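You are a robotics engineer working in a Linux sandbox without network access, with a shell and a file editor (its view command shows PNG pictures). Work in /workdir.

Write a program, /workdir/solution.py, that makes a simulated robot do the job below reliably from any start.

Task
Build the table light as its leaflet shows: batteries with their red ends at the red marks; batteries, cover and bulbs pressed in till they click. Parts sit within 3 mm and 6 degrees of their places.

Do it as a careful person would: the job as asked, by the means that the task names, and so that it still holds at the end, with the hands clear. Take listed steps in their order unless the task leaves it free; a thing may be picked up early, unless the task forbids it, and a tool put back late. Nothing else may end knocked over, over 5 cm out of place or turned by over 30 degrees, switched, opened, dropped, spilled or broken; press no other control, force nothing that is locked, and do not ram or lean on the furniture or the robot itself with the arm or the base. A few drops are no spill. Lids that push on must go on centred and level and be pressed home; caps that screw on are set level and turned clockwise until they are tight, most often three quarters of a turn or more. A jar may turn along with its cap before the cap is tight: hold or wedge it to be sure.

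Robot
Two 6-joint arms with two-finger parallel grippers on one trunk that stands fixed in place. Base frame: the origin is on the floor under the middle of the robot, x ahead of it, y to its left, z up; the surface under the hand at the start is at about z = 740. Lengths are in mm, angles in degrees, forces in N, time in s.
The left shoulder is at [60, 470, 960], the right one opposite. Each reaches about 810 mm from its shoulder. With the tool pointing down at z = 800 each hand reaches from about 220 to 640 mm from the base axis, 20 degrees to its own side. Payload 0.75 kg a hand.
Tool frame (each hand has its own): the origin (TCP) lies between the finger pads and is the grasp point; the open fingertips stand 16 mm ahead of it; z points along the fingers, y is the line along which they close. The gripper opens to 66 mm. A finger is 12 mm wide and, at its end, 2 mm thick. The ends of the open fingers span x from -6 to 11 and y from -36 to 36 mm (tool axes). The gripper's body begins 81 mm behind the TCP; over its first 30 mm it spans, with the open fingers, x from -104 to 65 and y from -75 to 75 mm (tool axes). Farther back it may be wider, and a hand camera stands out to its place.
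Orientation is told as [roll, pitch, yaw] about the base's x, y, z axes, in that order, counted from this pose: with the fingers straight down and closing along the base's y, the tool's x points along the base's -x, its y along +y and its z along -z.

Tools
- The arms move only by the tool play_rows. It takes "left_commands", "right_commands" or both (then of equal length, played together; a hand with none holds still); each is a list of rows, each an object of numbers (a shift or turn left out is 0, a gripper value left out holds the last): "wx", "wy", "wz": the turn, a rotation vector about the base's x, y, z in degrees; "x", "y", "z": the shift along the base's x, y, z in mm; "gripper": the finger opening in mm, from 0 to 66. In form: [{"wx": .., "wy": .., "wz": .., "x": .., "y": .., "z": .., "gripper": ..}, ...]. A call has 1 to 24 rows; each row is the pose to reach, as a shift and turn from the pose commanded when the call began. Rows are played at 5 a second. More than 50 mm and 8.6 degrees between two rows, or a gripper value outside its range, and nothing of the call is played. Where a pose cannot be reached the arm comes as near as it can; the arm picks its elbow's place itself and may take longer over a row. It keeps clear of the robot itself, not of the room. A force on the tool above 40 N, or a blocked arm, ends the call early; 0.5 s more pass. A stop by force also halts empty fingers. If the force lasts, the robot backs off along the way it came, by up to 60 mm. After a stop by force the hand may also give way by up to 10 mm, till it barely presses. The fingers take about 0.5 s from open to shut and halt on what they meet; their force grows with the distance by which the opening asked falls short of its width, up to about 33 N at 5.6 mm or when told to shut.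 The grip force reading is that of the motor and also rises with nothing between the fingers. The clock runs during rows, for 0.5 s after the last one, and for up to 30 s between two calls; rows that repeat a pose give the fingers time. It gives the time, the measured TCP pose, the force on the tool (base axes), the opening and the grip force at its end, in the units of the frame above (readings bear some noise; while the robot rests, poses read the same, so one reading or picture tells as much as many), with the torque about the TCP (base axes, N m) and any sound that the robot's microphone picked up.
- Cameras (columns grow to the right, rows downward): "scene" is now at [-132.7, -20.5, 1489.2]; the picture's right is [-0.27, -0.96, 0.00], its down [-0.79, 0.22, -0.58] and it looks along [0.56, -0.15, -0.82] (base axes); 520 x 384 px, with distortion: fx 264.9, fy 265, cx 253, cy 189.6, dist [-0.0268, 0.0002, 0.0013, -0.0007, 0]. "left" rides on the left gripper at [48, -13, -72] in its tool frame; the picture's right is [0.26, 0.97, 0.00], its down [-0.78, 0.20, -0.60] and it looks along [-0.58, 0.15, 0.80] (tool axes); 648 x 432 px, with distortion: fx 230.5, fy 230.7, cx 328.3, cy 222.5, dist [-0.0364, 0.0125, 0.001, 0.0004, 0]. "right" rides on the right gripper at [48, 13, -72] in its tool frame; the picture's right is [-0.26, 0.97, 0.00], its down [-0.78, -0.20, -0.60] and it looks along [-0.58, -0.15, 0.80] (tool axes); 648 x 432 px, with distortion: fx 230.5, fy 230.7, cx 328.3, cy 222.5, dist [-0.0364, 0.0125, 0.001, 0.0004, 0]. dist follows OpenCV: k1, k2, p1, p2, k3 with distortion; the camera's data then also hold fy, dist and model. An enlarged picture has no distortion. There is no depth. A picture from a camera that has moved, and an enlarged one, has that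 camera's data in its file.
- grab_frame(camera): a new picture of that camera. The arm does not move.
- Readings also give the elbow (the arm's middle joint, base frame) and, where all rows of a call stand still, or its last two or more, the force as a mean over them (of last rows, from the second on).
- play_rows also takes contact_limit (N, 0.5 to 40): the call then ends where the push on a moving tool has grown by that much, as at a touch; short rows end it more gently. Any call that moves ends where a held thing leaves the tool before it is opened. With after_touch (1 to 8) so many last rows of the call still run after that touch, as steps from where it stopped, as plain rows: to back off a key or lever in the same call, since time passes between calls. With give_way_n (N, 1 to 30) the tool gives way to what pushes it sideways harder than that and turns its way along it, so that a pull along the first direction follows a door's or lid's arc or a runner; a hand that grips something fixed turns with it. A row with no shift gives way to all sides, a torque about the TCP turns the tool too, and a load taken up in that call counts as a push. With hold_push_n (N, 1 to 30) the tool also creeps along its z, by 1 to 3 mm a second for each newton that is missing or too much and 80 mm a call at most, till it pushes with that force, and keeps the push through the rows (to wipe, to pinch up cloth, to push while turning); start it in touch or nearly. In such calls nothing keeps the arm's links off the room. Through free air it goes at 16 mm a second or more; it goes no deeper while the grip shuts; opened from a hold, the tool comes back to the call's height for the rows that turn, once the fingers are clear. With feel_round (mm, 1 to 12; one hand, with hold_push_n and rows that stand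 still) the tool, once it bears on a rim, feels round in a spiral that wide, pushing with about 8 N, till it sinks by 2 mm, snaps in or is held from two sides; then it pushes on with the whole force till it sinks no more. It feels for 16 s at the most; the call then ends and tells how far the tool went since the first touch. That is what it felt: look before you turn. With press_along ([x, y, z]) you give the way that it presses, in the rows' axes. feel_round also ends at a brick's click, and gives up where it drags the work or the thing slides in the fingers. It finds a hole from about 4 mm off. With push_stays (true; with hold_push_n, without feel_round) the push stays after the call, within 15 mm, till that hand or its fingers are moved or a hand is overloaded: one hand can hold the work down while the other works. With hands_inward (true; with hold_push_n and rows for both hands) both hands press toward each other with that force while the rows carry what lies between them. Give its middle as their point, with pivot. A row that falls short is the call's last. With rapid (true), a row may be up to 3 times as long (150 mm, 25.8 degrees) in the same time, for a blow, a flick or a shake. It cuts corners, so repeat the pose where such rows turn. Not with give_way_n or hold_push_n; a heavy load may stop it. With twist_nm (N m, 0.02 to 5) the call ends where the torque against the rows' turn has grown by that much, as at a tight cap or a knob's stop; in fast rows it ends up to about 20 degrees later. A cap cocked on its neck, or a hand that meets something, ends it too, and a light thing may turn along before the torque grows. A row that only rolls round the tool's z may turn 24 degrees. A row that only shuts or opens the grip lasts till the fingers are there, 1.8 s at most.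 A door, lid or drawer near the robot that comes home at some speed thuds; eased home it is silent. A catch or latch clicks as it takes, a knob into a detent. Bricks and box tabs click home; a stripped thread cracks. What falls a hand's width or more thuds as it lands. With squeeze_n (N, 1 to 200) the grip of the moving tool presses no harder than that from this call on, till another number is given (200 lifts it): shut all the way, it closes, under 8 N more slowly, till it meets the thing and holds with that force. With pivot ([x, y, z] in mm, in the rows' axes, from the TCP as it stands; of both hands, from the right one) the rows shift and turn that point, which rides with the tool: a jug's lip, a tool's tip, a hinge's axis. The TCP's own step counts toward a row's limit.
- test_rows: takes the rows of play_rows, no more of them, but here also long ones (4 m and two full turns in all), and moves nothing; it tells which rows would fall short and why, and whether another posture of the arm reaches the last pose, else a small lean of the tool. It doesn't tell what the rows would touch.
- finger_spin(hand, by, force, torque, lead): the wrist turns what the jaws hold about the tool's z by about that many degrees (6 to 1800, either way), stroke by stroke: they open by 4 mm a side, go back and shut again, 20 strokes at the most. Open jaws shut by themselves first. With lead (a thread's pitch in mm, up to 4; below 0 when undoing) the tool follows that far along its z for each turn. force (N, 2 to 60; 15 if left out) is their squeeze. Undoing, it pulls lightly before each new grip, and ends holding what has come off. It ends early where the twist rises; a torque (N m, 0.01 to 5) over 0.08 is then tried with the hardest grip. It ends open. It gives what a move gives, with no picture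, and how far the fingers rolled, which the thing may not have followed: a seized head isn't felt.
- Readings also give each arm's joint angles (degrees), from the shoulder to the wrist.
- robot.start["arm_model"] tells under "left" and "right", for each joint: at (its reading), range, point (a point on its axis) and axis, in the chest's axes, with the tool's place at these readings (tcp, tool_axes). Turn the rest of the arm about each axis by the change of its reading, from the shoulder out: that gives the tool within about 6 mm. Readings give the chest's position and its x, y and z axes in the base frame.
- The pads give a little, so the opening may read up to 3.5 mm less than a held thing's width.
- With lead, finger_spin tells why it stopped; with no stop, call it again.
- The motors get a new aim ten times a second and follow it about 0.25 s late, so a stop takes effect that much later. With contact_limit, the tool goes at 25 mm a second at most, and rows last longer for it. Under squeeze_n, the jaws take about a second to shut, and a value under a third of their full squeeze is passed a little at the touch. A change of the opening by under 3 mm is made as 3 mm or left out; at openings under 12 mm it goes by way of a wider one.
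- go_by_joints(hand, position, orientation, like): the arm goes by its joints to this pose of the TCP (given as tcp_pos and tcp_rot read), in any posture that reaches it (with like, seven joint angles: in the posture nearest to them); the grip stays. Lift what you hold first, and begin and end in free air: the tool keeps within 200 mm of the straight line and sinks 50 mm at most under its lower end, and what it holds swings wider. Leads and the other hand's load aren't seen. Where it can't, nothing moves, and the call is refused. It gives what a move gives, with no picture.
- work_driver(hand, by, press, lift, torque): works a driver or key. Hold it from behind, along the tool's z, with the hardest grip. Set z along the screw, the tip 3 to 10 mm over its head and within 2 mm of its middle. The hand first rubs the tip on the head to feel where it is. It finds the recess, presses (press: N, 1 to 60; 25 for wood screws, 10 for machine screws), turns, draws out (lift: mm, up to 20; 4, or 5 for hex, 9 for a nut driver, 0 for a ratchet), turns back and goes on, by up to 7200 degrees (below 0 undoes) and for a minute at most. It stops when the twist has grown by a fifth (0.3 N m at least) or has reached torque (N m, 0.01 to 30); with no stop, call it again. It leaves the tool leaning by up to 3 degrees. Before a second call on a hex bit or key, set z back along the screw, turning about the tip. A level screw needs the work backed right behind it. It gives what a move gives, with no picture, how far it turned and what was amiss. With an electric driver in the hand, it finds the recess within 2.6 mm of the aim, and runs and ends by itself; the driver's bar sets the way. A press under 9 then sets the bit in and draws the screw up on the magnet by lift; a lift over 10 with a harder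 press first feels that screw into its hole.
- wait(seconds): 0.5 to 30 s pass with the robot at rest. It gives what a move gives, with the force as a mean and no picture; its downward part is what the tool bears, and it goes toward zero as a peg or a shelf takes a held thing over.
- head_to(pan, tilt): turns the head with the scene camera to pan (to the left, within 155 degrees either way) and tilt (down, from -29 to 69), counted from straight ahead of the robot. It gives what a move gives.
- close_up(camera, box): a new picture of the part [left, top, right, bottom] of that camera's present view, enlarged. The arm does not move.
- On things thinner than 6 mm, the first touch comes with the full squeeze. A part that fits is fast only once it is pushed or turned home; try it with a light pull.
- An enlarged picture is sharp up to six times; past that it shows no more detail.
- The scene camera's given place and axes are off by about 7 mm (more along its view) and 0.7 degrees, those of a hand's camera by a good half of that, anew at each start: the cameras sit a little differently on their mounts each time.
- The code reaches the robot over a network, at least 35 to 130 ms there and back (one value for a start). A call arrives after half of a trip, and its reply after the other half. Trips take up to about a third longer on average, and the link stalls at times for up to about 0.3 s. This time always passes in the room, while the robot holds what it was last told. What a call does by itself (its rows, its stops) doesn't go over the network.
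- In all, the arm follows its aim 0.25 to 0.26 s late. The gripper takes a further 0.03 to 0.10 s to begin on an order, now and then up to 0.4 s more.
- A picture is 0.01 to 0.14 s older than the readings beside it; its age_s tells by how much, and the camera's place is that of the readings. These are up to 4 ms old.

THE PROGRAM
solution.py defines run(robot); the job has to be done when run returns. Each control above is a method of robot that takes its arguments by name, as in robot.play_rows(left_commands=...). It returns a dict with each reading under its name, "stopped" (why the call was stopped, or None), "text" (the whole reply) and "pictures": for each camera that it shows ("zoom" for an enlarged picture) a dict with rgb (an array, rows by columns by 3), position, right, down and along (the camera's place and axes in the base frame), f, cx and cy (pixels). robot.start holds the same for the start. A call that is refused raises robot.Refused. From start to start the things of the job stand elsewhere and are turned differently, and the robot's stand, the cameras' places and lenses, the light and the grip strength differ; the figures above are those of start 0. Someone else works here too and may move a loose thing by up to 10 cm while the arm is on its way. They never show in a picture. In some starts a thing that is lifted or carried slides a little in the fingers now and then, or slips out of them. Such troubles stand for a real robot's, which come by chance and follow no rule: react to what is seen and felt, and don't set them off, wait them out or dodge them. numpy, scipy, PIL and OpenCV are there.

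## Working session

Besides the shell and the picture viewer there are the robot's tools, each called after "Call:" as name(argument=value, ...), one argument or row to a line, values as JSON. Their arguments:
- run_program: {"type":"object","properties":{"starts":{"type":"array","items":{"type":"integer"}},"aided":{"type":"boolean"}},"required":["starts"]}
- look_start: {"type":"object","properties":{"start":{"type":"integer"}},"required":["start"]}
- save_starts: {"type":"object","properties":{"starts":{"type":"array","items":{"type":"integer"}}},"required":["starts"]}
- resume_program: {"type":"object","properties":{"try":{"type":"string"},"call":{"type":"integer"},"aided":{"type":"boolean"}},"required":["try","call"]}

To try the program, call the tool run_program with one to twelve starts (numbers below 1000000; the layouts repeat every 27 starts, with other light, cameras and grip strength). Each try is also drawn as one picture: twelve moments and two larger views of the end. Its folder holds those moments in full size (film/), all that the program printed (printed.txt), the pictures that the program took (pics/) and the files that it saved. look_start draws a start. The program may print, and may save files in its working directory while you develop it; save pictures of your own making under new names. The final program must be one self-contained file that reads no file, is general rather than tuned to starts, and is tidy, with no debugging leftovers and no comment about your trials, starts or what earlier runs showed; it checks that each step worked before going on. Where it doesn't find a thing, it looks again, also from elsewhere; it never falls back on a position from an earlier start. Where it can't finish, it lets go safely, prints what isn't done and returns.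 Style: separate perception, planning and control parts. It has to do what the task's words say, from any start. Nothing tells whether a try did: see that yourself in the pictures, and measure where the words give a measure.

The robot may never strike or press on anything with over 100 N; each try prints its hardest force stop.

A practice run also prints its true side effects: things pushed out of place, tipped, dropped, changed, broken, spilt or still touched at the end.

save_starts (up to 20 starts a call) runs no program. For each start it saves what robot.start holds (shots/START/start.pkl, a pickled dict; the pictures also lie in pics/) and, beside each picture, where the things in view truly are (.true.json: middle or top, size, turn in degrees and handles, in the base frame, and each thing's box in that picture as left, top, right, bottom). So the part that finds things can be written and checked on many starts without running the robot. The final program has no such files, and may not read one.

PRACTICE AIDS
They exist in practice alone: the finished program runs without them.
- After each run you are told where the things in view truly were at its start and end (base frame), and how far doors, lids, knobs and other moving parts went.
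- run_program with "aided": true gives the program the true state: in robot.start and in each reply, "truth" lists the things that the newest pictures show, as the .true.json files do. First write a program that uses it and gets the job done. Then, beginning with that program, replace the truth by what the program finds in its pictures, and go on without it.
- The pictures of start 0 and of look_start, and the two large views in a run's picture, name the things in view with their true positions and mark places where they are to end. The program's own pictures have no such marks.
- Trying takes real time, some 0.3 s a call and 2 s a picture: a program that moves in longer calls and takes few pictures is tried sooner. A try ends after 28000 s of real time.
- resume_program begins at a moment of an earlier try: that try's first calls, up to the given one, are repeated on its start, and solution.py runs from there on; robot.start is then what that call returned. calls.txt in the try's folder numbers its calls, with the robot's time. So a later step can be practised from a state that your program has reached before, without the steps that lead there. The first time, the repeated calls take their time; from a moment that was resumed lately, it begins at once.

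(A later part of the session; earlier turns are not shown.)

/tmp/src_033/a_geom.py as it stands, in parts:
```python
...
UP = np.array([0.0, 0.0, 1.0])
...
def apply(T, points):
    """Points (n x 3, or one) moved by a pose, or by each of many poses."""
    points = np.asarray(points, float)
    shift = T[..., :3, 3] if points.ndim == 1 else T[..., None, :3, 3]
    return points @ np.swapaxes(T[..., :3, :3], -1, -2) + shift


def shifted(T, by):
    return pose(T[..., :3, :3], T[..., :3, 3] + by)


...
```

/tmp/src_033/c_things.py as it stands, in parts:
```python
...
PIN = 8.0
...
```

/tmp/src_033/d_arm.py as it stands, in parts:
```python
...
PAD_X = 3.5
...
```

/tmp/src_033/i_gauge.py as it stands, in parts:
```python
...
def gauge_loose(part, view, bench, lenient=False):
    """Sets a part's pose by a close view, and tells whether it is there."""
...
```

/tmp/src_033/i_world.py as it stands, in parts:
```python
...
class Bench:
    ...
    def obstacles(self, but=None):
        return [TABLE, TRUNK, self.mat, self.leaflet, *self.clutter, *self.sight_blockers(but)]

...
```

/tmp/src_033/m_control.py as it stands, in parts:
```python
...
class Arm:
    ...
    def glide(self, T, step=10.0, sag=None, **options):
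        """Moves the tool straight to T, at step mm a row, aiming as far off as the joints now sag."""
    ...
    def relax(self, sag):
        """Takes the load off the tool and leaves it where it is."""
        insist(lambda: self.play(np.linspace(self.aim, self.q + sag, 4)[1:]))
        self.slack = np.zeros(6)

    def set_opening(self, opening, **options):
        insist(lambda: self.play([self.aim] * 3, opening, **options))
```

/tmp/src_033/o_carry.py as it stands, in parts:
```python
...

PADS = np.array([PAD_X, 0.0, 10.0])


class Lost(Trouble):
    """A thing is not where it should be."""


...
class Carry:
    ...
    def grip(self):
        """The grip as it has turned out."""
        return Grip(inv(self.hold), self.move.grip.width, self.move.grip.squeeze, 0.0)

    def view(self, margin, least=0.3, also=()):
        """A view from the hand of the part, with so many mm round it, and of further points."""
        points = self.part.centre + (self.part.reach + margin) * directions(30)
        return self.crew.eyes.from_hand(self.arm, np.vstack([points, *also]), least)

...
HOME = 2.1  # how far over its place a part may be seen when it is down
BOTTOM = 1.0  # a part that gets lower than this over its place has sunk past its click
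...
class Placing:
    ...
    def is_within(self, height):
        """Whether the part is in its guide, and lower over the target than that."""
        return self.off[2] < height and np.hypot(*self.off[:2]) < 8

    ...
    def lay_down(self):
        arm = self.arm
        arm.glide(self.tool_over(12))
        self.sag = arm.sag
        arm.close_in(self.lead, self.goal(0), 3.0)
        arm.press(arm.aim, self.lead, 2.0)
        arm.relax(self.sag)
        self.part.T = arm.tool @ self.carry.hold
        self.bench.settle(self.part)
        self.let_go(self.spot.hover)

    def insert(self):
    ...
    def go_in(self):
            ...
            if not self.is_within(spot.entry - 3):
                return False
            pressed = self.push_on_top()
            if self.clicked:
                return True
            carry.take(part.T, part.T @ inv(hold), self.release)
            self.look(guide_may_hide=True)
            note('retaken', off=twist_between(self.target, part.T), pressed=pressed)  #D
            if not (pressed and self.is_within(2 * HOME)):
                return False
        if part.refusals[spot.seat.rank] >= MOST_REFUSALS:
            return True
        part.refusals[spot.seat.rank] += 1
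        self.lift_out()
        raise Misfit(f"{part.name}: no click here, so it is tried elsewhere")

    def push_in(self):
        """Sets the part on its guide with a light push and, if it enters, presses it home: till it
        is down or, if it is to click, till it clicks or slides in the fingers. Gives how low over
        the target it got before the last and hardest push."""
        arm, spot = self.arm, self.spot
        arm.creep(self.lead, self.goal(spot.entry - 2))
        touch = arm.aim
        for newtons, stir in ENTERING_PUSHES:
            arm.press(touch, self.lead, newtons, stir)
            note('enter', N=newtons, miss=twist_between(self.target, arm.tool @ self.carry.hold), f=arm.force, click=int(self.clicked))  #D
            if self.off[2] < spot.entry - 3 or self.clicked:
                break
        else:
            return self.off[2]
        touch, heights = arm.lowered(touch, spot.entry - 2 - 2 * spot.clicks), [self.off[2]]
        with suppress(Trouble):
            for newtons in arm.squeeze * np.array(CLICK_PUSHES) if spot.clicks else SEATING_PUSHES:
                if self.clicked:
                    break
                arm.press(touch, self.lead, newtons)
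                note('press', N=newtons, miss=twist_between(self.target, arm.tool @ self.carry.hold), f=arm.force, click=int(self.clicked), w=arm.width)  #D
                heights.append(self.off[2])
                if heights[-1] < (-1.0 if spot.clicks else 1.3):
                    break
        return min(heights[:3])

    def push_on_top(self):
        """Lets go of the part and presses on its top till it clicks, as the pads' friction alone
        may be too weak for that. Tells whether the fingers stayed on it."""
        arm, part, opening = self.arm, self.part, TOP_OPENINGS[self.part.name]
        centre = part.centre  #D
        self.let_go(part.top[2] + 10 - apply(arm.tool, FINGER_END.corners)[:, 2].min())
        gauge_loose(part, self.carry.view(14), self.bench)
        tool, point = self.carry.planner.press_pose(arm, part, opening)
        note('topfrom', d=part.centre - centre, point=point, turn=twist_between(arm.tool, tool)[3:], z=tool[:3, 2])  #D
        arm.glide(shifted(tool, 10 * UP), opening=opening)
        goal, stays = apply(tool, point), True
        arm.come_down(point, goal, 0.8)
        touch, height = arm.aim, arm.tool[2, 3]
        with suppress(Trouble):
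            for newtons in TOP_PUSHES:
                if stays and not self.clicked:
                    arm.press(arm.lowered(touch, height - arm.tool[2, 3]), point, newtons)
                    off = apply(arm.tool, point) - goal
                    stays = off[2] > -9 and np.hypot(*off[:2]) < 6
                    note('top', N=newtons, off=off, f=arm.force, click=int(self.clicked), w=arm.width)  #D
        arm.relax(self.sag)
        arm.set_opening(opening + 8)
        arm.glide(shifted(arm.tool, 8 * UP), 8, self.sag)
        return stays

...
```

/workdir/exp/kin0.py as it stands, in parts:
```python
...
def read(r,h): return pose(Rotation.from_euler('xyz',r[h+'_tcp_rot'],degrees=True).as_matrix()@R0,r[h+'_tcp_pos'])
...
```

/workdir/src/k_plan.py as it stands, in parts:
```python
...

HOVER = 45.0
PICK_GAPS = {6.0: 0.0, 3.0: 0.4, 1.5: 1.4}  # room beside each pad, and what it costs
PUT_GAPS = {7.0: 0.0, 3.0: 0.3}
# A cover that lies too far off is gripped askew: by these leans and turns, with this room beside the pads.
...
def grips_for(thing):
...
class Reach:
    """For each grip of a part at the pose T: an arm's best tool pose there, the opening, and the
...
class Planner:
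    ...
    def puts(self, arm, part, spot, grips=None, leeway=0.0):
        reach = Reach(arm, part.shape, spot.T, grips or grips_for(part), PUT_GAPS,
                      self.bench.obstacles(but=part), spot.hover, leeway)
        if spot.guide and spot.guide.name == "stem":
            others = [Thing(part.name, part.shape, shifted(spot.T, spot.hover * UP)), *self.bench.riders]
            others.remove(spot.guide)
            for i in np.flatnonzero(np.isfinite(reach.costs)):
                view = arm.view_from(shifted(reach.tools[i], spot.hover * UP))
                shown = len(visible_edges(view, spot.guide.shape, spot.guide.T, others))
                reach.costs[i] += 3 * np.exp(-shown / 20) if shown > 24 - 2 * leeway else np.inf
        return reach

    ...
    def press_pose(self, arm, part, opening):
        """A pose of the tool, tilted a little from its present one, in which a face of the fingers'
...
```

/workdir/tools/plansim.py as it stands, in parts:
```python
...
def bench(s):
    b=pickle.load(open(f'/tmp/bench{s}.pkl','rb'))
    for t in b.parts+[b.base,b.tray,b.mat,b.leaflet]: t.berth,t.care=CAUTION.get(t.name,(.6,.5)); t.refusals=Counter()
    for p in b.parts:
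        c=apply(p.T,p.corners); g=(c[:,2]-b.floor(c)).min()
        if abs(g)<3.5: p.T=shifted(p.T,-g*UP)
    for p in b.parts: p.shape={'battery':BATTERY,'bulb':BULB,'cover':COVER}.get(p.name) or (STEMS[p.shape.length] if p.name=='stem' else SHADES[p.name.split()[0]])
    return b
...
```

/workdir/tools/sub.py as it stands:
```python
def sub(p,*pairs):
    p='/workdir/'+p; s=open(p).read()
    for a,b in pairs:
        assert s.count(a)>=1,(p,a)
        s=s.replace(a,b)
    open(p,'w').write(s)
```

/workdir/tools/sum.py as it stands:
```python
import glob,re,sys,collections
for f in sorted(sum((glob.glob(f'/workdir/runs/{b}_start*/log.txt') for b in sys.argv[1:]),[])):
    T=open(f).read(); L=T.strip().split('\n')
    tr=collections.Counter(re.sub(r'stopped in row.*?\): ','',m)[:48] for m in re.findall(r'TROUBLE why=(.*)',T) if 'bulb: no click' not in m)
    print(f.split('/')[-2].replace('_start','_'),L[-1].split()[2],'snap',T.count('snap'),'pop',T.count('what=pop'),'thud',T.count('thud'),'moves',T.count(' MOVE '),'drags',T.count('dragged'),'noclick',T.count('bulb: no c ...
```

```bash
cd /workdir; python3 - <<'E'
exec(open('/workdir/tools/sub.py').read())
sub('src/k_plan.py',('''        reach = Reach(arm, part.shape, spot.T, grips or grips_for(part), PUT_GAPS,
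                      self.bench.obstacles(but=part), spot.hover, leeway)
''','''        grips = grips or grips_for(part)
        reach = Reach(arm, part.shape, spot.T, grips, PUT_GAPS, self.bench.obstacles(but=part), spot.hover, leeway)
        if spot.guide and part.name == "bulb":  # fingers on its collar would keep the pin from going in
            reach.costs[[apply(grip.T, PADS)[2] < 2 * PIN for grip in grips]] = np.inf
'''),('''HOVER = 45.0
''','''HOVER = 45.0
PADS = np.array([PAD_X, 0.0, 10.0])  # where the pads meet a part, in the tool frame
'''))
sub('src/o_carry.py',('''PADS = np.array([PAD_X, 0.0, 10.0])


class Lost''','''
class Lost'''),
('''            if not (pressed and self.is_within(2 * HOME)):
                return False
''','''            if not (pressed and self.is_within(2 * HOME if part.name == "bulb" else HOME - 0.5)):
                return False
'''),
('''        may be too weak for that. Tells whether the fingers stayed on it."""''',
'''        may be too weak for that. Tells whether the fingers stayed on it; without a click, makes
        sure that the part is still there."""'''),
('''        tool, point = self.carry.planner.press_pose(arm, part, opening)
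''','''        above, (tool, point) = arm.tool, self.carry.planner.press_pose(arm, part, opening)
'''),
('''        arm.relax(self.sag)
        arm.set_opening(opening + 8)
        arm.glide(shifted(arm.tool, 8 * UP), 8, self.sag)
        return stays
''','''        with suppress(Trouble):
            arm.relax(self.sag)
        arm.set_opening(opening + 8)
        arm.glide(shifted(arm.tool, 8 * UP), 8, self.sag)
        if not self.clicked:
            arm.glide(above, opening=self.release)
            if not gauge_loose(part, self.carry.view(14), self.bench, lenient=True):
                raise Lost(f"{part.name}: it gave way under the fingers")
        return stays
'''))
E
grep -n "def gauge_loose" -A16 src/i_gauge.py | tail -6; cat tools/build.sh; sed -n 1,99p src/g_eyes.py
```

```text
34-    if fit.count > 15 and (shown or lenient and fit.share > 0.35):
35-        return True
36-    part.T = before
37-    return False
38-
39-
#!/bin/sh
# build.sh [LIMIT seconds] [state file to resume from] [extra file]: sources + practice harness -> solution.py
cd /workdir; (cat src/*.py; echo "MAXBAD=${MAXBAD:-6}; LIMIT=${1:-2400}; RESUME='$2'"; cat exp/dog.py $3) > solution.py; python3 -m py_compile solution.py


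# ======================================================================================
# Perception, part 3: taking pictures
# ======================================================================================

OVERVIEW_FOCAL = 1300.0
# The bench as rows of (x range, y range, height), for the scene camera to cover.
OVERVIEW_ROWS = [((170, 420), (-580, 540), 750), ((420, 760), (-640, 560), 750)]


def said_pose(picture):
    U, _, V = np.linalg.svd(np.c_[picture["right"], picture["down"], picture["along"]])
    return pose(U @ V, picture["position"])


def pixel_of(lens, slopes):
    """Where rays (x/z, y/z) fall in a camera's plain picture."""
    k = np.r_[lens.get("dist", np.zeros(5))]
    r2 = (slopes ** 2).sum(axis=-1, keepdims=True)
    return lens["f"] * slopes * (1 + k[0] * r2 + k[1] * r2 ** 2) + (lens["cx"], lens["cy"])


def slopes_to(T, points):
    local = apply(inv(T), points)
    return local[..., :2] / np.maximum(local[..., 2:], 10.0)


class Eyes:
    """Turns the cameras' pictures into calibrated views."""

    def __init__(self, robot, calibration):
        self.robot, self.calibration = robot, calibration
        self.lens = robot.start["pictures"]

    def _close_up(self, camera, middle, width):
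        """An enlargement of so many pixels' width round the middle."""
        size = np.array(self.lens[camera]["rgb"].shape[1::-1])
        box = np.round(size * np.clip(width / size[0], 1 / 6, 1.0)).astype(int)
        corner = np.clip(np.round(middle - box / 2), 0, size - box).astype(int)
        reply = self.robot.close_up(camera=camera, box=[*corner.tolist(), *(corner + box).tolist()])
        return reply["pictures"]["zoom"]

    def _close_up_of(self, camera, T, points, least):
        lens = self.lens[camera]
        size = np.array(lens["rgb"].shape[1::-1])
        pixels = np.clip(pixel_of(lens, np.clip(slopes_to(T, points), -2, 2)), 0, size)
        lo, hi = pixels.min(axis=0), pixels.max(axis=0)
        return self._close_up(camera, (lo + hi) / 2, max(((hi - lo) / size).max(), least) * size[0])

    def _view(self, picture, source=None, blinds=()):
        source = source or ("scene", None, said_pose(picture))
        return View(picture["rgb"], picture["f"], (picture["cx"], picture["cy"]),
                    self.calibration.camera(source), blinds, source)

    def from_hand(self, arm, points, least=0.3):
        """A view from the hand that just holds the points, and at least that share of the field."""
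        picture = self._close_up_of(arm.hand, arm.tool @ arm.mount, points, least)
        source = (arm.hand, arm.q, forward(arm.hand, arm.q) @ arm.said_mount)
        note('~drift', hand=arm.hand, d=twist_between(source[2], said_pose(picture)))  #D
        return self._view(picture, source, finger_blinds(arm.mount, arm.width))

    def from_head(self, points):
        T = self.calibration.camera(("scene", None, said_pose(self.whole)))
        return self._view(self._close_up_of("scene", T, points, 0.0))

    def aim_head(self, pan, tilt):
        self.robot.head_to(pan=pan, tilt=tilt)
        self.whole = self.robot.grab_frame(camera="scene")["pictures"]["scene"]

    def overview(self):
        """The whole bench, stitched from enlargements of the scene camera's picture."""
        width = self.whole["rgb"].shape[1] * self.whole["f"] / OVERVIEW_FOCAL
        tiles = []
        for xs, ys, z in OVERVIEW_ROWS:
            corners = [(x, y, z) for x in xs for y in ys]
            pixels = pixel_of(self.whole, slopes_to(said_pose(self.whole), corners))
            lo, hi = pixels.min(axis=0), pixels.max(axis=0)
            count = int(np.ceil((hi[0] - lo[0]) / (0.93 * width)))
            for u in np.linspace(lo[0] + width / 2, hi[0] - width / 2, count):
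                tiles.append(self._close_up("scene", np.array([u, (lo[1] + hi[1]) / 2]), width))
        return self._view(stitch(tiles, self.whole))


def stitch(tiles, whole):
    """One picture from enlargements of the whole one, each brought to the whole one's colours."""
    spans = [(np.array([[0, 0], tile["rgb"].shape[1::-1]]) - (tile["cx"], tile["cy"])) / tile["f"]
             for tile in tiles]
    lo, hi = np.min(spans, axis=(0, 1)), np.max(spans, axis=(0, 1))
    size, centre = tuple(((hi - lo) * OVERVIEW_FOCAL).astype(int).tolist()), -lo * OVERVIEW_FOCAL
    rgb = np.zeros((size[1], size[0], 3), np.uint8)
    for tile, span in zip(tiles, spans):
        (u0, v0), (u1, v1) = np.maximum(np.round(pixel_of(whole, span)), 0).astype(int)
        gain = whole["rgb"][v0:v1, u0:u1].mean(axis=(0, 1)) / tile["rgb"].mean(axis=(0, 1))
        k = OVERVIEW_FOCAL / tile["f"]
        M = np.c_[k * np.eye(2), centre - k * np.array([tile["cx"], tile["cy"]])]
        inside = cv2.warpAffine(np.full(tile["rgb"].shape[:2], 255, np.uint8), M, size) == 255
        rgb[inside] = cv2.warpAffine(np.clip(tile["rgb"] * gain, 0, 255), M, size)[inside]
    return dict(tiles[0], rgb=rgb, f=OVERVIEW_FOCAL, cx=centre[0], cy=centre[1])
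```

```bash
cd /workdir; python3 - <<'E'
exec(open('/workdir/tools/sub.py').read())
sub('src/o_carry.py',('''self.is_within(2 * HOME if part.name == "bulb" else HOME - 0.5)''','''self.is_within(2 * HOME if part.name == "bulb" else BOTTOM)'''),
('''self.carry.view(14), self.bench, lenient=True)''','''self.carry.view(14), self.bench)'''))
E
MAXBAD=12 tools/build.sh 4800 && rm -rf /tmp/src_034 && cp -r src /tmp/src_034; cat tools/ps.sh; (timeout 500 tools/ps.sh 1 4 2>&1 | tail -12 | cut -c1-160); df -h /workdir | tail -1
```

```text
#!/bin/bash
# plansim on many starts, two at a time
cd /workdir; printf '%s\n' "$@" | timeout 570 xargs -P2 -I{} sh -c 'OMP_NUM_THREADS=1 python3 tools/plansim.py {} > /tmp/ps{}.txt 2>&1'; for s in "$@"; do cat /tmp/ps$s.txt | grep -v '^ *$'; done
1: [365. -33. 170.] c2 >steL5.4 >bulL5.7e bulR5.6 >bulL6.1e 94s
4: [551. -28.  94.] c27 drag r [330. -22.  94.] c2 >bulL5.8e 91s
/dev/vda        252G   27G   55G  33% /
```

Call:
run_program(
  starts=[54,56,68,70,72,48,49,51,53,64,94,98],
  aided=true,
)

```text
start 54: the program ran to its end; ended at 1245 s after 962 calls; force stops 0; side effects: none; picture: runs/034_start54/film.png
truly, at the start (base frame, mm): table light base middle [515.0, -184.0, 761.0], turned 163.0 degrees; short stem middle [573.0, 138.0, 778.0], turned -135.0 degrees; red shade middle [573.0, -448.0, 768.0], turned 146.0 degrees; medium stem middle [536.0, 241.0, 780.0], turned -28.0 degrees; yellow shade middle [269.0, -344.0, 764.0], turned -172.0 degrees; tall stem middle [299.0, 175.0, 798.0], turned -161.0 degrees; green shade middle [580.0, -513.0, 768.0], turned 27.0 degrees; medium stem middle [443.0, 136.0, 788.0], turned -179.0 degrees; purple shade middle [565.0, -354.0, 768.0], turned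 156.0 degrees; short stem middle [637.0, -15.0, 770.0], turned 16.0 degrees; blue shade middle [496.0, -558.0, 768.0], turned 27.0 degrees; push-in bulb middle [588.0, 189.0, 755.0], turned -18.0 degrees; push-in bulb middle [383.0, -26.0, 747.0], turned 74.0 degrees; push-in bulb middle [519.0, 188.0, 755.0], turned -89.0 degrees; push-in bulb middle [516.0, 27.0, 755.0], turned 174.0 degrees; push-in bulb middle [277.0, 107.0, 751.0], turned -163.0 degrees
truly, at the end (base frame, mm): table light base middle [408.0, -108.0, 761.0], turned 175.0 degrees; short stem middle [306.0, -128.0, 782.0], turned 157.0 degrees; red shade middle [505.0, -144.0, 817.0], turned -164.0 degrees; medium stem middle [356.0, -132.0, 792.0], turned 32.0 degrees; yellow shade middle [455.0, -141.0, 837.0], turned 19.0 degrees; green shade middle [405.0, -137.0, 857.0], turned 5.0 degrees; medium stem middle [455.0, -141.0, 792.0], turned 82.0 degrees; purple shade middle [356.0, -132.0, 837.0], turned 115.0 degrees; blue shade middle [306.0, -129.0, 817.0], turned -75.0 degrees; push-in bulb middle [505.0, -145.0, 824.0], turned 86.0 degrees; push-in bulb middle [405.0, -136.0, 864.0], turned 73.0 degrees; battery middle [382.0, -79.0, 781.0], turned 176.0 degrees; battery cover middle [410.0, -81.0, 781.0], turned 175.0 degrees; red tiffin tin middle [329.0, 402.0, 763.0], turned -90.0 degrees
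bulb: no click here, so it is tried elsewhere
bulb: no click here, so it is tried elsewhere
the fingers met something on the way down
bulb: no click here, so it is tried elsewhere
The light is built.

start 56: the program ran to its end; ended at 1279 s after 947 calls; force stops 0; side effects: none; picture: runs/034_start56/film.png
truly, at the start (base frame, mm): table light base middle [496.0, 20.0, 761.0], turned -147.0 degrees; short stem middle [472.0, 450.0, 770.0], turned -6.0 degrees; red shade middle [553.0, -248.0, 768.0], turned -17.0 degrees; medium stem middle [439.0, 371.0, 788.0], turned 84.0 degrees; yellow shade middle [264.0, -335.0, 766.0], turned 139.0 degrees; tall stem middle [295.0, 401.0, 798.0], turned 172.0 degrees; green shade middle [538.0, -323.0, 768.0], turned -81.0 degrees; medium stem middle [570.0, 329.0, 788.0], turned 110.0 degrees; purple shade middle [408.0, -367.0, 768.0], turned -172.0 degrees; short stem middle [533.0, 196.0, 778.0], turned 139.0 degrees; blue shade middle [301.0, -231.0, 768.0], turned 43.0 degrees; push-in bulb middle [523.0, 306.0, 755.0], turned 5.0 degrees; push-in bulb middle [271.0, 242.0, 747.0], turned -177.0 degrees; push-in bulb middle [253.0, 292.0, 747.0], turned -146.0 degrees; push-in bulb middle [300.0, 322.0, 755.0], turned 116.0 degrees; push-in bulb middle [418.0, 174.0, 747.0], turned 168.0 degrees
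truly, at the end (base frame, mm): table light base middle [416.0, 27.0, 761.0], turned -175.0 degrees; short stem middle [518.0, 8.0, 782.0], turned 54.0 degrees; red shade middle [519.0, 8.0, 817.0], turned -78.0 degrees; medium stem middle [369.0, -5.0, 792.0], turned -19.0 degrees; yellow shade middle [469.0, 4.0, 837.0], turned -40.0 degrees; tall stem middle [419.0, -1.0, 802.0], turned 73.0 degrees; green shade middle [418.0, 0.0, 857.0], turned -2.0 degrees; medium stem middle [469.0, 4.0, 792.0], turned 41.0 degrees; purple shade middle [369.0, -5.0, 837.0], turned -65.0 degrees; short stem middle [319.0, -9.0, 782.0], turned 120.0 degrees; blue shade middle [319.0, -9.0, 817.0], turned 124.0 degrees; push-in bulb middle [319.0, -9.0, 824.0], turned 141.0 degrees; push-in bulb middle [469.0, 4.0, 844.0], turned 89.0 degrees; push-in bulb middle [419.0, -1.0, 864.0], turned 99.0 degrees; push-in bulb middle [369.0, -5.0, 844.0], turned 171.0 degrees; push-in bulb middle [518.0, 8.0, 824.0], turned 93.0 degrees
bulb: it gave way under the fingers
bulb: no click here, so it is tried elsewhere
bulb: no click here, so it is tried elsewhere
stem: not found where it was
stem: not found where it was
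stem: not found where it was
The light is built.

start 68: the program ran to its end; ended at 1117 s after 812 calls; force stops 0; side effects: none; picture: runs/034_start68/film.png
truly, at the start (base frame, mm): table light base middle [389.0, -66.0, 761.0], turned -17.0 degrees; short stem middle [429.0, 293.0, 767.0], turned 120.0 degrees; red shade middle [396.0, -473.0, 768.0], turned -132.0 degrees; medium stem middle [424.0, 103.0, 788.0], turned 5.0 degrees; yellow shade middle [547.0, -348.0, 768.0], turned -31.0 degrees; tall stem middle [491.0, 348.0, 790.0], turned -86.0 degrees; green shade middle [225.0, -419.0, 766.0], turned 120.0 degrees; medium stem middle [222.0, 251.0, 780.0], turned 106.0 degrees; purple shade middle [559.0, -244.0, 768.0], turned 29.0 degrees; short stem middle [287.0, 84.0, 778.0], turned 98.0 degrees; blue shade middle [369.0, -308.0, 768.0], turned -75.0 degrees; push-in bulb middle [504.0, 287.0, 755.0], turned 88.0 degrees; push-in bulb middle [513.0, 201.0, 755.0], turned 37.0 degrees; push-in bulb middle [492.0, 169.0, 755.0], turned 120.0 degrees; push-in bulb middle [204.0, 202.0, 747.0], turned 91.0 degrees; push-in bulb middle [223.0, 105.0, 747.0], turned -104.0 degrees
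truly, at the end (base frame, mm): table light base middle [389.0, -67.0, 761.0], turned -17.0 degrees; short stem middle [301.0, -11.0, 782.0], turned -21.0 degrees; red shade middle [302.0, -11.0, 817.0], turned 109.0 degrees; medium stem middle [349.0, -25.0, 792.0], turned -35.0 degrees; yellow shade middle [349.0, -25.0, 837.0], turned -81.0 degrees; green shade middle [397.0, -40.0, 857.0], turned -78.0 degrees; medium stem middle [444.0, -54.0, 792.0], turned -135.0 degrees; purple shade middle [444.0, -55.0, 837.0], turned -12.0 degrees; short stem middle [492.0, -69.0, 782.0], turned 79.0 degrees; blue shade middle [492.0, -70.0, 817.0], turned 135.0 degrees; push-in bulb middle [492.0, -69.0, 824.0], turned 98.0 degrees; push-in bulb middle [349.0, -25.0, 844.0], turned 13.0 degrees; push-in bulb middle [397.0, -40.0, 864.0], turned -175.0 degrees; push-in bulb middle [444.0, -54.0, 844.0], turned 79.0 degrees; push-in bulb middle [301.0, -11.0, 824.0], turned 51.0 degrees; battery middle [354.0, -84.0, 780.0], turned -18.0 degrees
bulb: no click here, so it is tried elsewhere
The light is built.

start 70: the program ran to its end; ended at 1108 s after 796 calls; force stops 0; side effects: none; picture: runs/034_start70/film.png
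truly, at the start (base frame, mm): table light base middle [410.0, -115.0, 761.0], turned -46.0 degrees; short stem middle [226.0, 162.0, 770.0], turned -63.0 degrees; red shade middle [429.0, -480.0, 768.0], turned -47.0 degrees; medium stem middle [423.0, 272.0, 788.0], turned 101.0 degrees; yellow shade middle [441.0, -296.0, 768.0], turned -115.0 degrees; tall stem middle [468.0, 161.0, 798.0], turned 45.0 degrees; green shade middle [260.0, -481.0, 768.0], turned -71.0 degrees; medium stem middle [244.0, 50.0, 788.0], turned 75.0 degrees; purple shade middle [231.0, -391.0, 764.0], turned -40.0 degrees; short stem middle [355.0, 124.0, 779.0], turned 90.0 degrees; blue shade middle [357.0, -502.0, 768.0], turned 147.0 degrees; push-in bulb middle [544.0, 191.0, 755.0], turned 39.0 degrees; push-in bulb middle [405.0, 62.0, 755.0], turned -9.0 degrees; push-in bulb middle [564.0, 150.0, 755.0], turned 21.0 degrees; push-in bulb middle [504.0, 78.0, 755.0], turned 35.0 degrees; push-in bulb middle [588.0, 42.0, 747.0], turned -66.0 degrees
truly, at the end (base frame, mm): table light base middle [364.0, -64.0, 761.0], turned -18.0 degrees; short stem middle [468.0, -69.0, 782.0], turned 56.0 degrees; red shade middle [279.0, -6.0, 817.0], turned 63.0 degrees; medium stem middle [326.0, -21.0, 792.0], turned -138.0 degrees; yellow shade middle [326.0, -21.0, 837.0], turned 95.0 degrees; tall stem middle [373.0, -37.0, 802.0], turned -14.0 degrees; green shade middle [373.0, -38.0, 857.0], turned 158.0 degrees; purple shade middle [420.0, -53.0, 837.0], turned -79.0 degrees; short stem middle [278.0, -6.0, 782.0], turned -39.0 degrees; blue shade middle [468.0, -69.0, 817.0], turned 15.0 degrees; push-in bulb middle [468.0, -69.0, 824.0], turned 96.0 degrees; push-in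 bulb middle [326.0, -21.0, 844.0], turned 172.0 degrees; push-in bulb middle [373.0, -37.0, 864.0], turned -173.0 degrees; push-in bulb middle [420.0, -52.0, 844.0], turned 78.0 degrees; push-in bulb middle [278.0, -6.0, 824.0], turned 124.0 degrees; battery cover middle [356.0, -89.0, 781.0], turned -18.0 degrees
bulb: no click here, so it is tried elsewhere
The light is built.

start 72: the program ran to its end; ended at 661 s after 405 calls; force stops 0; side effects: none; picture: runs/034_start72/film.png
truly, at the start (base frame, mm): table light base middle [530.0, -52.0, 761.0], turned 12.0 degrees; short stem middle [321.0, 144.0, 770.0], turned 147.0 degrees; red shade middle [340.0, -245.0, 768.0], turned -157.0 degrees; medium stem middle [633.0, 235.0, 788.0], turned -137.0 degrees; yellow shade middle [416.0, -215.0, 768.0], turned 31.0 degrees; tall stem middle [493.0, 206.0, 798.0], turned -122.0 degrees; green shade middle [481.0, -230.0, 768.0], turned -30.0 degrees; medium stem middle [429.0, 121.0, 780.0], turned 19.0 degrees; purple shade middle [473.0, -406.0, 768.0], turned 111.0 degrees; short stem middle [605.0, 414.0, 754.0], turned 170.0 degrees; blue shade middle [475.0, -322.0, 768.0], turned -154.0 degrees; push-in bulb middle [514.0, 116.0, 747.0], turned -80.0 degrees; push-in bulb middle [495.0, 352.0, 755.0], turned 168.0 degrees; battery middle [653.0, 348.0, 755.0], turned -82.0 degrees; battery middle [672.0, 152.0, 755.0], turned 99.0 degrees; battery cover middle [581.0, -366.0, 759.0], turned -79.0 degrees
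truly, at the end (base frame, mm): table light base middle [404.0, -20.0, 761.0], turned 82.0 degrees; short stem middle [321.0, 144.0, 770.0], turned 147.0 degrees; red shade middle [340.0, -245.0, 768.0], turned -157.0 degrees; medium stem middle [633.0, 235.0, 788.0], turned -137.0 degrees; yellow shade middle [416.0, -215.0, 768.0], turned 31.0 degrees; tall stem middle [493.0, 206.0, 798.0], turned -122.0 degrees; green shade middle [481.0, -230.0, 768.0], turned -30.0 degrees; medium stem middle [429.0, 121.0, 780.0], turned 19.0 degrees; purple shade middle [473.0, -406.0, 768.0], turned 111.0 degrees; short stem middle [605.0, 414.0, 754.0], turned 170.0 degrees; blue shade middle [475.0, -322.0, 768.0], turned -154.0 degrees; push-in bulb middle [582.0, 305.0, 755.0], turned 157.0 degrees; push-in bulb middle [600.0, 154.0, 755.0], turned -146.0 degrees; push-in bulb middle [495.0, 351.0, 755.0], turned 166.0 degrees; battery middle [435.0, 4.0, 781.0], turned 82.0 degrees; battery middle [762.0, 157.0, 747.0], turned 88.0 degrees
the fingers met something on the way down
battery: not found where it was
no way is found to bring a battery to its place
no way is found to bring a battery to its place
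no way is found to bring a battery to its place
Stopped: too many attempts
Not done: battery, cover, stem, stem, stem, stem, stem, bulb, bulb, bulb, bulb, bulb, red shade, yellow shade, green shade, purple shade, blue shade

start 48: the program ran to its end; ended at 1264 s after 1015 calls; force stops 0; side effects: none; picture: runs/034_start48/film.png
truly, at the start (base frame, mm): table light base middle [512.0, -31.0, 761.0], turned 23.0 degrees; short stem middle [390.0, 260.0, 779.0], turned 90.0 degrees; red shade middle [600.0, -289.0, 768.0], turned -179.0 degrees; medium stem middle [321.0, 253.0, 780.0], turned 96.0 degrees; yellow shade middle [359.0, -411.0, 768.0], turned -74.0 degrees; tall stem middle [661.0, 244.0, 798.0], turned 43.0 degrees; green shade middle [658.0, -304.0, 768.0], turned -130.0 degrees; medium stem middle [585.0, 327.0, 788.0], turned 174.0 degrees; purple shade middle [670.0, -237.0, 768.0], turned -108.0 degrees; short stem middle [641.0, 150.0, 778.0], turned 93.0 degrees; blue shade middle [418.0, -385.0, 768.0], turned -167.0 degrees; push-in bulb middle [338.0, 190.0, 755.0], turned -112.0 degrees; push-in bulb middle [375.0, 121.0, 747.0], turned 3.0 degrees; push-in bulb middle [494.0, 283.0, 755.0], turned 21.0 degrees; push-in bulb middle [349.0, 356.0, 755.0], turned 167.0 degrees; battery middle [582.0, 141.0, 755.0], turned 9.0 degrees
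truly, at the end (base frame, mm): table light base middle [461.0, -3.0, 761.0], turned -4.0 degrees; short stem middle [363.0, 30.0, 782.0], turned -120.0 degrees; red shade middle [363.0, 30.0, 817.0], turned -161.0 degrees; medium stem middle [413.0, 28.0, 792.0], turned 27.0 degrees; yellow shade middle [412.0, 27.0, 837.0], turned -144.0 degrees; tall stem middle [463.0, 25.0, 802.0], turned 52.0 degrees; green shade middle [463.0, 24.0, 857.0], turned -151.0 degrees; purple shade middle [512.0, 21.0, 837.0], turned -89.0 degrees; short stem middle [563.0, 19.0, 782.0], turned 72.0 degrees; blue shade middle [418.0, -385.0, 768.0], turned -167.0 degrees; push-in bulb middle [512.0, 22.0, 844.0], turned 80.0 degrees; push-in bulb middle [463.0, 25.0, 864.0], turned -163.0 degrees; push-in bulb middle [413.0, 28.0, 844.0], turned -161.0 degrees; push-in bulb middle [363.0, 30.0, 824.0], turned 67.0 degrees; battery middle [488.0, -32.0, 781.0], turned -4.0 degrees; battery middle [431.0, -28.0, 780.0], turned -3.0 degrees
bulb: no click here, so it is tried elsewhere
bulb: no click here, so it is tried elsewhere
bulb: no click here, so it is tried elsewhere
no way is found to bring a blue shade to its place
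no way is found to bring a blue shade to its place
no way is found to bring a blue shade to its place
no way is found to bring a blue shade to its place
Stopped: too many attempts
Not done: blue shade

start 49: the program ran to its end; ended at 1745 s after 1267 calls; force stops 0; side effects: none; picture: runs/034_start49/film.png
truly, at the start (base frame, mm): table light base middle [492.0, -82.0, 761.0], turned 87.0 degrees; short stem middle [542.0, 237.0, 778.0], turned -31.0 degrees; red shade middle [529.0, -300.0, 768.0], turned -36.0 degrees; medium stem middle [512.0, 67.0, 774.0], turned -31.0 degrees; yellow shade middle [665.0, -367.0, 768.0], turned -73.0 degrees; tall stem middle [440.0, 282.0, 799.0], turned 90.0 degrees; green shade middle [602.0, -262.0, 768.0], turned 112.0 degrees; medium stem middle [440.0, 138.0, 789.0], turned 90.0 degrees; purple shade middle [583.0, -386.0, 768.0], turned -139.0 degrees; short stem middle [377.0, 182.0, 770.0], turned -157.0 degrees; blue shade middle [490.0, -424.0, 768.0], turned -73.0 degrees; push-in bulb middle [656.0, 194.0, 755.0], turned -131.0 degrees; push-in bulb middle [371.0, 229.0, 747.0], turned -164.0 degrees; push-in bulb middle [420.0, 383.0, 747.0], turned -104.0 degrees; push-in bulb middle [394.0, 75.0, 747.0], turned -46.0 degrees; push-in bulb middle [629.0, 345.0, 747.0], turned 174.0 degrees
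truly, at the end (base frame, mm): table light base middle [441.0, -56.0, 761.0], turned 92.0 degrees; short stem middle [409.0, 43.0, 782.0], turned 64.0 degrees; red shade middle [415.0, -157.0, 817.0], turned -16.0 degrees; medium stem middle [414.0, -107.0, 792.0], turned -13.0 degrees; yellow shade middle [414.0, -106.0, 837.0], turned 6.0 degrees; tall stem middle [413.0, -57.0, 802.0], turned -60.0 degrees; green shade middle [413.0, -58.0, 857.0], turned -178.0 degrees; medium stem middle [411.0, -7.0, 792.0], turned -26.0 degrees; purple shade middle [411.0, -7.0, 837.0], turned -109.0 degrees; short stem middle [416.0, -157.0, 782.0], turned -106.0 degrees; blue shade middle [408.0, 43.0, 817.0], turned -103.0 degrees; push-in bulb middle [409.0, 43.0, 824.0], turned 78.0 degrees; push-in bulb middle [411.0, -7.0, 844.0], turned -91.0 degrees; push-in bulb middle [413.0, -57.0, 864.0], turned 78.0 degrees; push-in bulb middle [414.0, -107.0, 844.0], turned 145.0 degrees; push-in bulb middle [416.0, -157.0, 824.0], turned 148.0 degrees
stem: not found where it was
bulb: no click here, so it is tried elsewhere
bulb: it slipped out of the fingers
bulb: no click here, so it is tried elsewhere
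bulb: no click here, so it is tried elsewhere
bulb: no click here, so it is tried elsewhere
The light is built.

start 51: the program ran to its end; ended at 1402 s after 1035 calls; force stops 0; side effects: none; picture: runs/034_start51/film.png
truly, at the start (base frame, mm): table light base middle [599.0, -105.0, 761.0], turned -92.0 degrees; short stem middle [468.0, 24.0, 770.0], turned -70.0 degrees; red shade middle [453.0, -433.0, 768.0], turned -178.0 degrees; medium stem middle [504.0, 218.0, 788.0], turned 19.0 degrees; yellow shade middle [650.0, -282.0, 768.0], turned 122.0 degrees; tall stem middle [346.0, 224.0, 798.0], turned 15.0 degrees; green shade middle [383.0, -312.0, 768.0], turned -11.0 degrees; medium stem middle [652.0, 275.0, 788.0], turned 74.0 degrees; purple shade middle [497.0, -497.0, 768.0], turned 122.0 degrees; short stem middle [546.0, 294.0, 758.0], turned 163.0 degrees; blue shade middle [414.0, -489.0, 768.0], turned 109.0 degrees; push-in bulb middle [427.0, -2.0, 747.0], turned 106.0 degrees; push-in bulb middle [354.0, 96.0, 755.0], turned 62.0 degrees; push-in bulb middle [561.0, 111.0, 755.0], turned -42.0 degrees; push-in bulb middle [661.0, 192.0, 755.0], turned -49.0 degrees; push-in bulb middle [341.0, 169.0, 755.0], turned -169.0 degrees
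truly, at the end (base frame, mm): table light base middle [446.0, -95.0, 761.0], turned 179.0 degrees; red shade middle [546.0, -126.0, 817.0], turned -77.0 degrees; medium stem middle [495.0, -124.0, 792.0], turned 57.0 degrees; yellow shade middle [495.0, -125.0, 837.0], turned 102.0 degrees; green shade middle [446.0, -123.0, 857.0], turned 80.0 degrees; purple shade middle [396.0, -123.0, 837.0], turned -138.0 degrees; short stem middle [346.0, -121.0, 782.0], turned 80.0 degrees; blue shade middle [346.0, -121.0, 817.0], turned -152.0 degrees; push-in bulb middle [395.0, -123.0, 844.0], turned -136.0 degrees; push-in bulb middle [346.0, -121.0, 824.0], turned 164.0 degrees; battery middle [475.0, -69.0, 781.0], turned 178.0 degrees; battery cover middle [447.0, -68.0, 781.0], turned -1.0 degrees; red tiffin tin middle [379.0, 452.0, 763.0], turned -90.0 degrees
stem: not found where it was
bulb: no click here, so it is tried elsewhere
bulb: no click here, so it is tried elsewhere
bulb: no click here, so it is tried elsewhere
bulb: no click here, so it is tried elsewhere
The light is built.

start 53: the program ran to its end; ended at 1003 s after 794 calls; force stops 0; side effects: none; picture: runs/034_start53/film.png
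truly, at the start (base frame, mm): table light base middle [465.0, 9.0, 761.0], turned -24.0 degrees; short stem middle [286.0, 198.0, 778.0], turned -57.0 degrees; red shade middle [633.0, -162.0, 768.0], turned -172.0 degrees; medium stem middle [639.0, 329.0, 780.0], turned -178.0 degrees; yellow shade middle [430.0, -376.0, 765.0], turned 176.0 degrees; tall stem middle [275.0, 387.0, 790.0], turned 156.0 degrees; green shade middle [487.0, -272.0, 768.0], turned -11.0 degrees; medium stem middle [633.0, 179.0, 780.0], turned -58.0 degrees; purple shade middle [551.0, -137.0, 768.0], turned -35.0 degrees; short stem middle [618.0, 409.0, 778.0], turned 46.0 degrees; blue shade middle [306.0, -127.0, 765.0], turned 99.0 degrees; push-in bulb middle [600.0, 229.0, 755.0], turned 137.0 degrees; push-in bulb middle [495.0, 126.0, 747.0], turned -114.0 degrees; push-in bulb middle [438.0, 432.0, 755.0], turned -161.0 degrees; push-in bulb middle [448.0, 213.0, 755.0], turned 159.0 degrees; battery middle [537.0, 321.0, 755.0], turned 12.0 degrees
truly, at the end (base frame, mm): table light base middle [463.0, 8.0, 761.0], turned -24.0 degrees; short stem middle [566.0, -7.0, 782.0], turned 53.0 degrees; red shade middle [384.0, 74.0, 817.0], turned -171.0 degrees; medium stem middle [429.0, 54.0, 792.0], turned -169.0 degrees; yellow shade middle [430.0, 54.0, 837.0], turned -84.0 degrees; tall stem middle [475.0, 34.0, 802.0], turned -103.0 degrees; green shade middle [474.0, 34.0, 857.0], turned 73.0 degrees; medium stem middle [520.0, 14.0, 792.0], turned -67.0 degrees; purple shade middle [520.0, 13.0, 837.0], turned -33.0 degrees; short stem middle [384.0, 74.0, 782.0], turned -24.0 degrees; blue shade middle [565.0, -7.0, 817.0], turned 11.0 degrees; push-in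 bulb middle [566.0, -7.0, 824.0], turned 87.0 degrees; push-in bulb middle [429.0, 54.0, 844.0], turned -19.0 degrees; push-in bulb middle [475.0, 34.0, 864.0], turned 71.0 degrees; push-in bulb middle [520.0, 14.0, 844.0], turned 69.0 degrees; battery middle [426.0, -5.0, 780.0], turned -23.0 degrees
bulb: no click here, so it is tried elsewhere
the grip missed
The light is built.

start 64: the program ran to its end; ended at 1130 s after 843 calls; force stops 0; side effects: none; picture: runs/034_start64/film.png
truly, at the start (base frame, mm): table light base middle [434.0, -117.0, 761.0], turned -1.0 degrees; short stem middle [413.0, 155.0, 778.0], turned 22.0 degrees; red shade middle [241.0, -264.0, 764.0], turned -30.0 degrees; medium stem middle [355.0, 196.0, 789.0], turned 90.0 degrees; yellow shade middle [340.0, -368.0, 768.0], turned -84.0 degrees; tall stem middle [486.0, 268.0, 798.0], turned -167.0 degrees; green shade middle [250.0, -468.0, 768.0], turned -20.0 degrees; medium stem middle [323.0, 23.0, 780.0], turned -26.0 degrees; purple shade middle [436.0, -448.0, 768.0], turned 167.0 degrees; short stem middle [238.0, 202.0, 778.0], turned 176.0 degrees; blue shade middle [338.0, -507.0, 768.0], turned -90.0 degrees; push-in bulb middle [407.0, 90.0, 755.0], turned 47.0 degrees; push-in bulb middle [567.0, 238.0, 755.0], turned -70.0 degrees; push-in bulb middle [198.0, 119.0, 747.0], turned -144.0 degrees; push-in bulb middle [463.0, 106.0, 755.0], turned 0.0 degrees; battery middle [568.0, 89.0, 755.0], turned -53.0 degrees
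truly, at the end (base frame, mm): table light base middle [362.0, -70.0, 761.0], turned -4.0 degrees; short stem middle [464.0, -48.0, 782.0], turned 132.0 degrees; red shade middle [264.0, -35.0, 817.0], turned 179.0 degrees; medium stem middle [314.0, -39.0, 792.0], turned 31.0 degrees; yellow shade middle [315.0, -39.0, 837.0], turned 134.0 degrees; tall stem middle [364.0, -42.0, 802.0], turned -65.0 degrees; green shade middle [365.0, -42.0, 857.0], turned -150.0 degrees; medium stem middle [414.0, -45.0, 792.0], turned 53.0 degrees; purple shade middle [414.0, -46.0, 837.0], turned 37.0 degrees; short stem middle [264.0, -35.0, 782.0], turned -143.0 degrees; blue shade middle [465.0, -49.0, 817.0], turned 159.0 degrees; push-in bulb middle [264.0, -35.0, 824.0], turned 103.0 degrees; push-in bulb middle [314.0, -39.0, 844.0], turned -49.0 degrees; push-in bulb middle [364.0, -42.0, 864.0], turned 77.0 degrees; push-in bulb middle [414.0, -45.0, 844.0], turned 79.0 degrees; push-in bulb middle [464.0, -48.0, 824.0], turned 89.0 degrees
base: not found where it was
bulb: no click here, so it is tried elsewhere
The light is built.

start 94: the program ran to its end; ended at 1232 s after 953 calls; force stops 0; side effects: none; picture: runs/034_start94/film.png
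truly, at the start (base frame, mm): table light base middle [517.0, 48.0, 761.0], turned 145.0 degrees; short stem middle [273.0, 345.0, 770.0], turned -69.0 degrees; red shade middle [268.0, -354.0, 764.0], turned 140.0 degrees; medium stem middle [441.0, 376.0, 788.0], turned 168.0 degrees; yellow shade middle [304.0, -279.0, 768.0], turned -119.0 degrees; tall stem middle [342.0, 383.0, 799.0], turned 90.0 degrees; green shade middle [375.0, -236.0, 768.0], turned 140.0 degrees; medium stem middle [394.0, 166.0, 757.0], turned 178.0 degrees; purple shade middle [572.0, -240.0, 768.0], turned 19.0 degrees; short stem middle [465.0, 444.0, 770.0], turned -135.0 degrees; blue shade middle [569.0, -318.0, 768.0], turned -92.0 degrees; push-in bulb middle [610.0, 204.0, 755.0], turned -166.0 degrees; push-in bulb middle [579.0, 409.0, 755.0], turned -75.0 degrees; push-in bulb middle [289.0, 407.0, 755.0], turned -139.0 degrees; push-in bulb middle [582.0, 253.0, 755.0], turned -76.0 degrees; push-in bulb middle [621.0, 415.0, 755.0], turned 174.0 degrees
truly, at the end (base frame, mm): table light base middle [457.0, -8.0, 761.0], turned -169.0 degrees; short stem middle [365.0, -55.0, 782.0], turned 141.0 degrees; red shade middle [561.0, -16.0, 817.0], turned -24.0 degrees; medium stem middle [511.0, -26.0, 792.0], turned -85.0 degrees; yellow shade middle [511.0, -27.0, 837.0], turned -29.0 degrees; tall stem middle [463.0, -36.0, 802.0], turned -170.0 degrees; green shade middle [463.0, -36.0, 857.0], turned 10.0 degrees; medium stem middle [414.0, -45.0, 792.0], turned -99.0 degrees; purple shade middle [414.0, -46.0, 837.0], turned 9.0 degrees; short stem middle [561.0, -17.0, 782.0], turned -30.0 degrees; blue shade middle [365.0, -55.0, 817.0], turned 138.0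 degrees; push-in bulb middle [561.0, -17.0, 824.0], turned 103.0 degrees; push-in bulb middle [414.0, -45.0, 844.0], turned -166.0 degrees; push-in bulb middle [463.0, -36.0, 864.0], turned 89.0 degrees; push-in bulb middle [511.0, -26.0, 844.0], turned 84.0 degrees; push-in bulb middle [365.0, -55.0, 824.0], turned 161.0 degrees
stem: not found where it was
stem: it does not go in
bulb: no click here, so it is tried elsewhere
blue shade: not found where it was
The light is built.

start 98: the program ran to its end; ended at 1435 s after 1116 calls; force stops 0; side effects: none; picture: runs/034_start98/film.png
truly, at the start (base frame, mm): table light base middle [459.0, -67.0, 761.0], turned 171.0 degrees; short stem middle [257.0, 312.0, 778.0], turned 40.0 degrees; red shade middle [264.0, -300.0, 768.0], turned 120.0 degrees; medium stem middle [225.0, 243.0, 780.0], turned 110.0 degrees; yellow shade middle [545.0, -361.0, 768.0], turned -104.0 degrees; tall stem middle [391.0, 193.0, 798.0], turned -80.0 degrees; green shade middle [224.0, -384.0, 765.0], turned 15.0 degrees; medium stem middle [482.0, 195.0, 788.0], turned -10.0 degrees; purple shade middle [338.0, -487.0, 766.0], turned 133.0 degrees; short stem middle [396.0, 109.0, 778.0], turned 112.0 degrees; blue shade middle [340.0, -228.0, 768.0], turned -100.0 degrees; push-in bulb middle [451.0, 330.0, 755.0], turned 108.0 degrees; push-in bulb middle [244.0, 109.0, 755.0], turned 175.0 degrees; push-in bulb middle [600.0, 273.0, 747.0], turned 32.0 degrees; push-in bulb middle [545.0, 136.0, 755.0], turned 87.0 degrees; push-in bulb middle [579.0, 76.0, 747.0], turned -73.0 degrees
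truly, at the end (base frame, mm): table light base middle [363.0, 5.0, 761.0], turned -175.0 degrees; short stem middle [266.0, -32.0, 782.0], turned 60.0 degrees; red shade middle [465.0, -14.0, 817.0], turned -21.0 degrees; medium stem middle [316.0, -27.0, 792.0], turned -78.0 degrees; yellow shade middle [414.0, -18.0, 837.0], turned -36.0 degrees; tall stem middle [365.0, -23.0, 802.0], turned -139.0 degrees; green shade middle [365.0, -23.0, 857.0], turned -26.0 degrees; purple shade middle [316.0, -27.0, 837.0], turned -119.0 degrees; short stem middle [465.0, -14.0, 782.0], turned 12.0 degrees; blue shade middle [266.0, -32.0, 817.0], turned 109.0 degrees; push-in bulb middle [266.0, -32.0, 824.0], turned 129.0 degrees; push-in bulb middle [316.0, -27.0, 844.0], turned 103.0 degrees; push-in bulb middle [465.0, -14.0, 824.0], turned 143.0 degrees; battery middle [389.0, 35.0, 781.0], turned -174.0 degrees; battery cover middle [360.0, 32.0, 781.0], turned -176.0 degrees; red tiffin tin middle [279.0, 502.0, 763.0], turned -90.0 degrees
base: not found where it was
bulb: it gave way under the fingers
bulb: no click here, so it is tried elsewhere
bulb: no click here, so it is tried elsewhere
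bulb: no click here, so it is tried elsewhere
bulb: no click here, so it is tried elsewhere
bulb: no click here, so it is tried elsewhere
The light is built.
```

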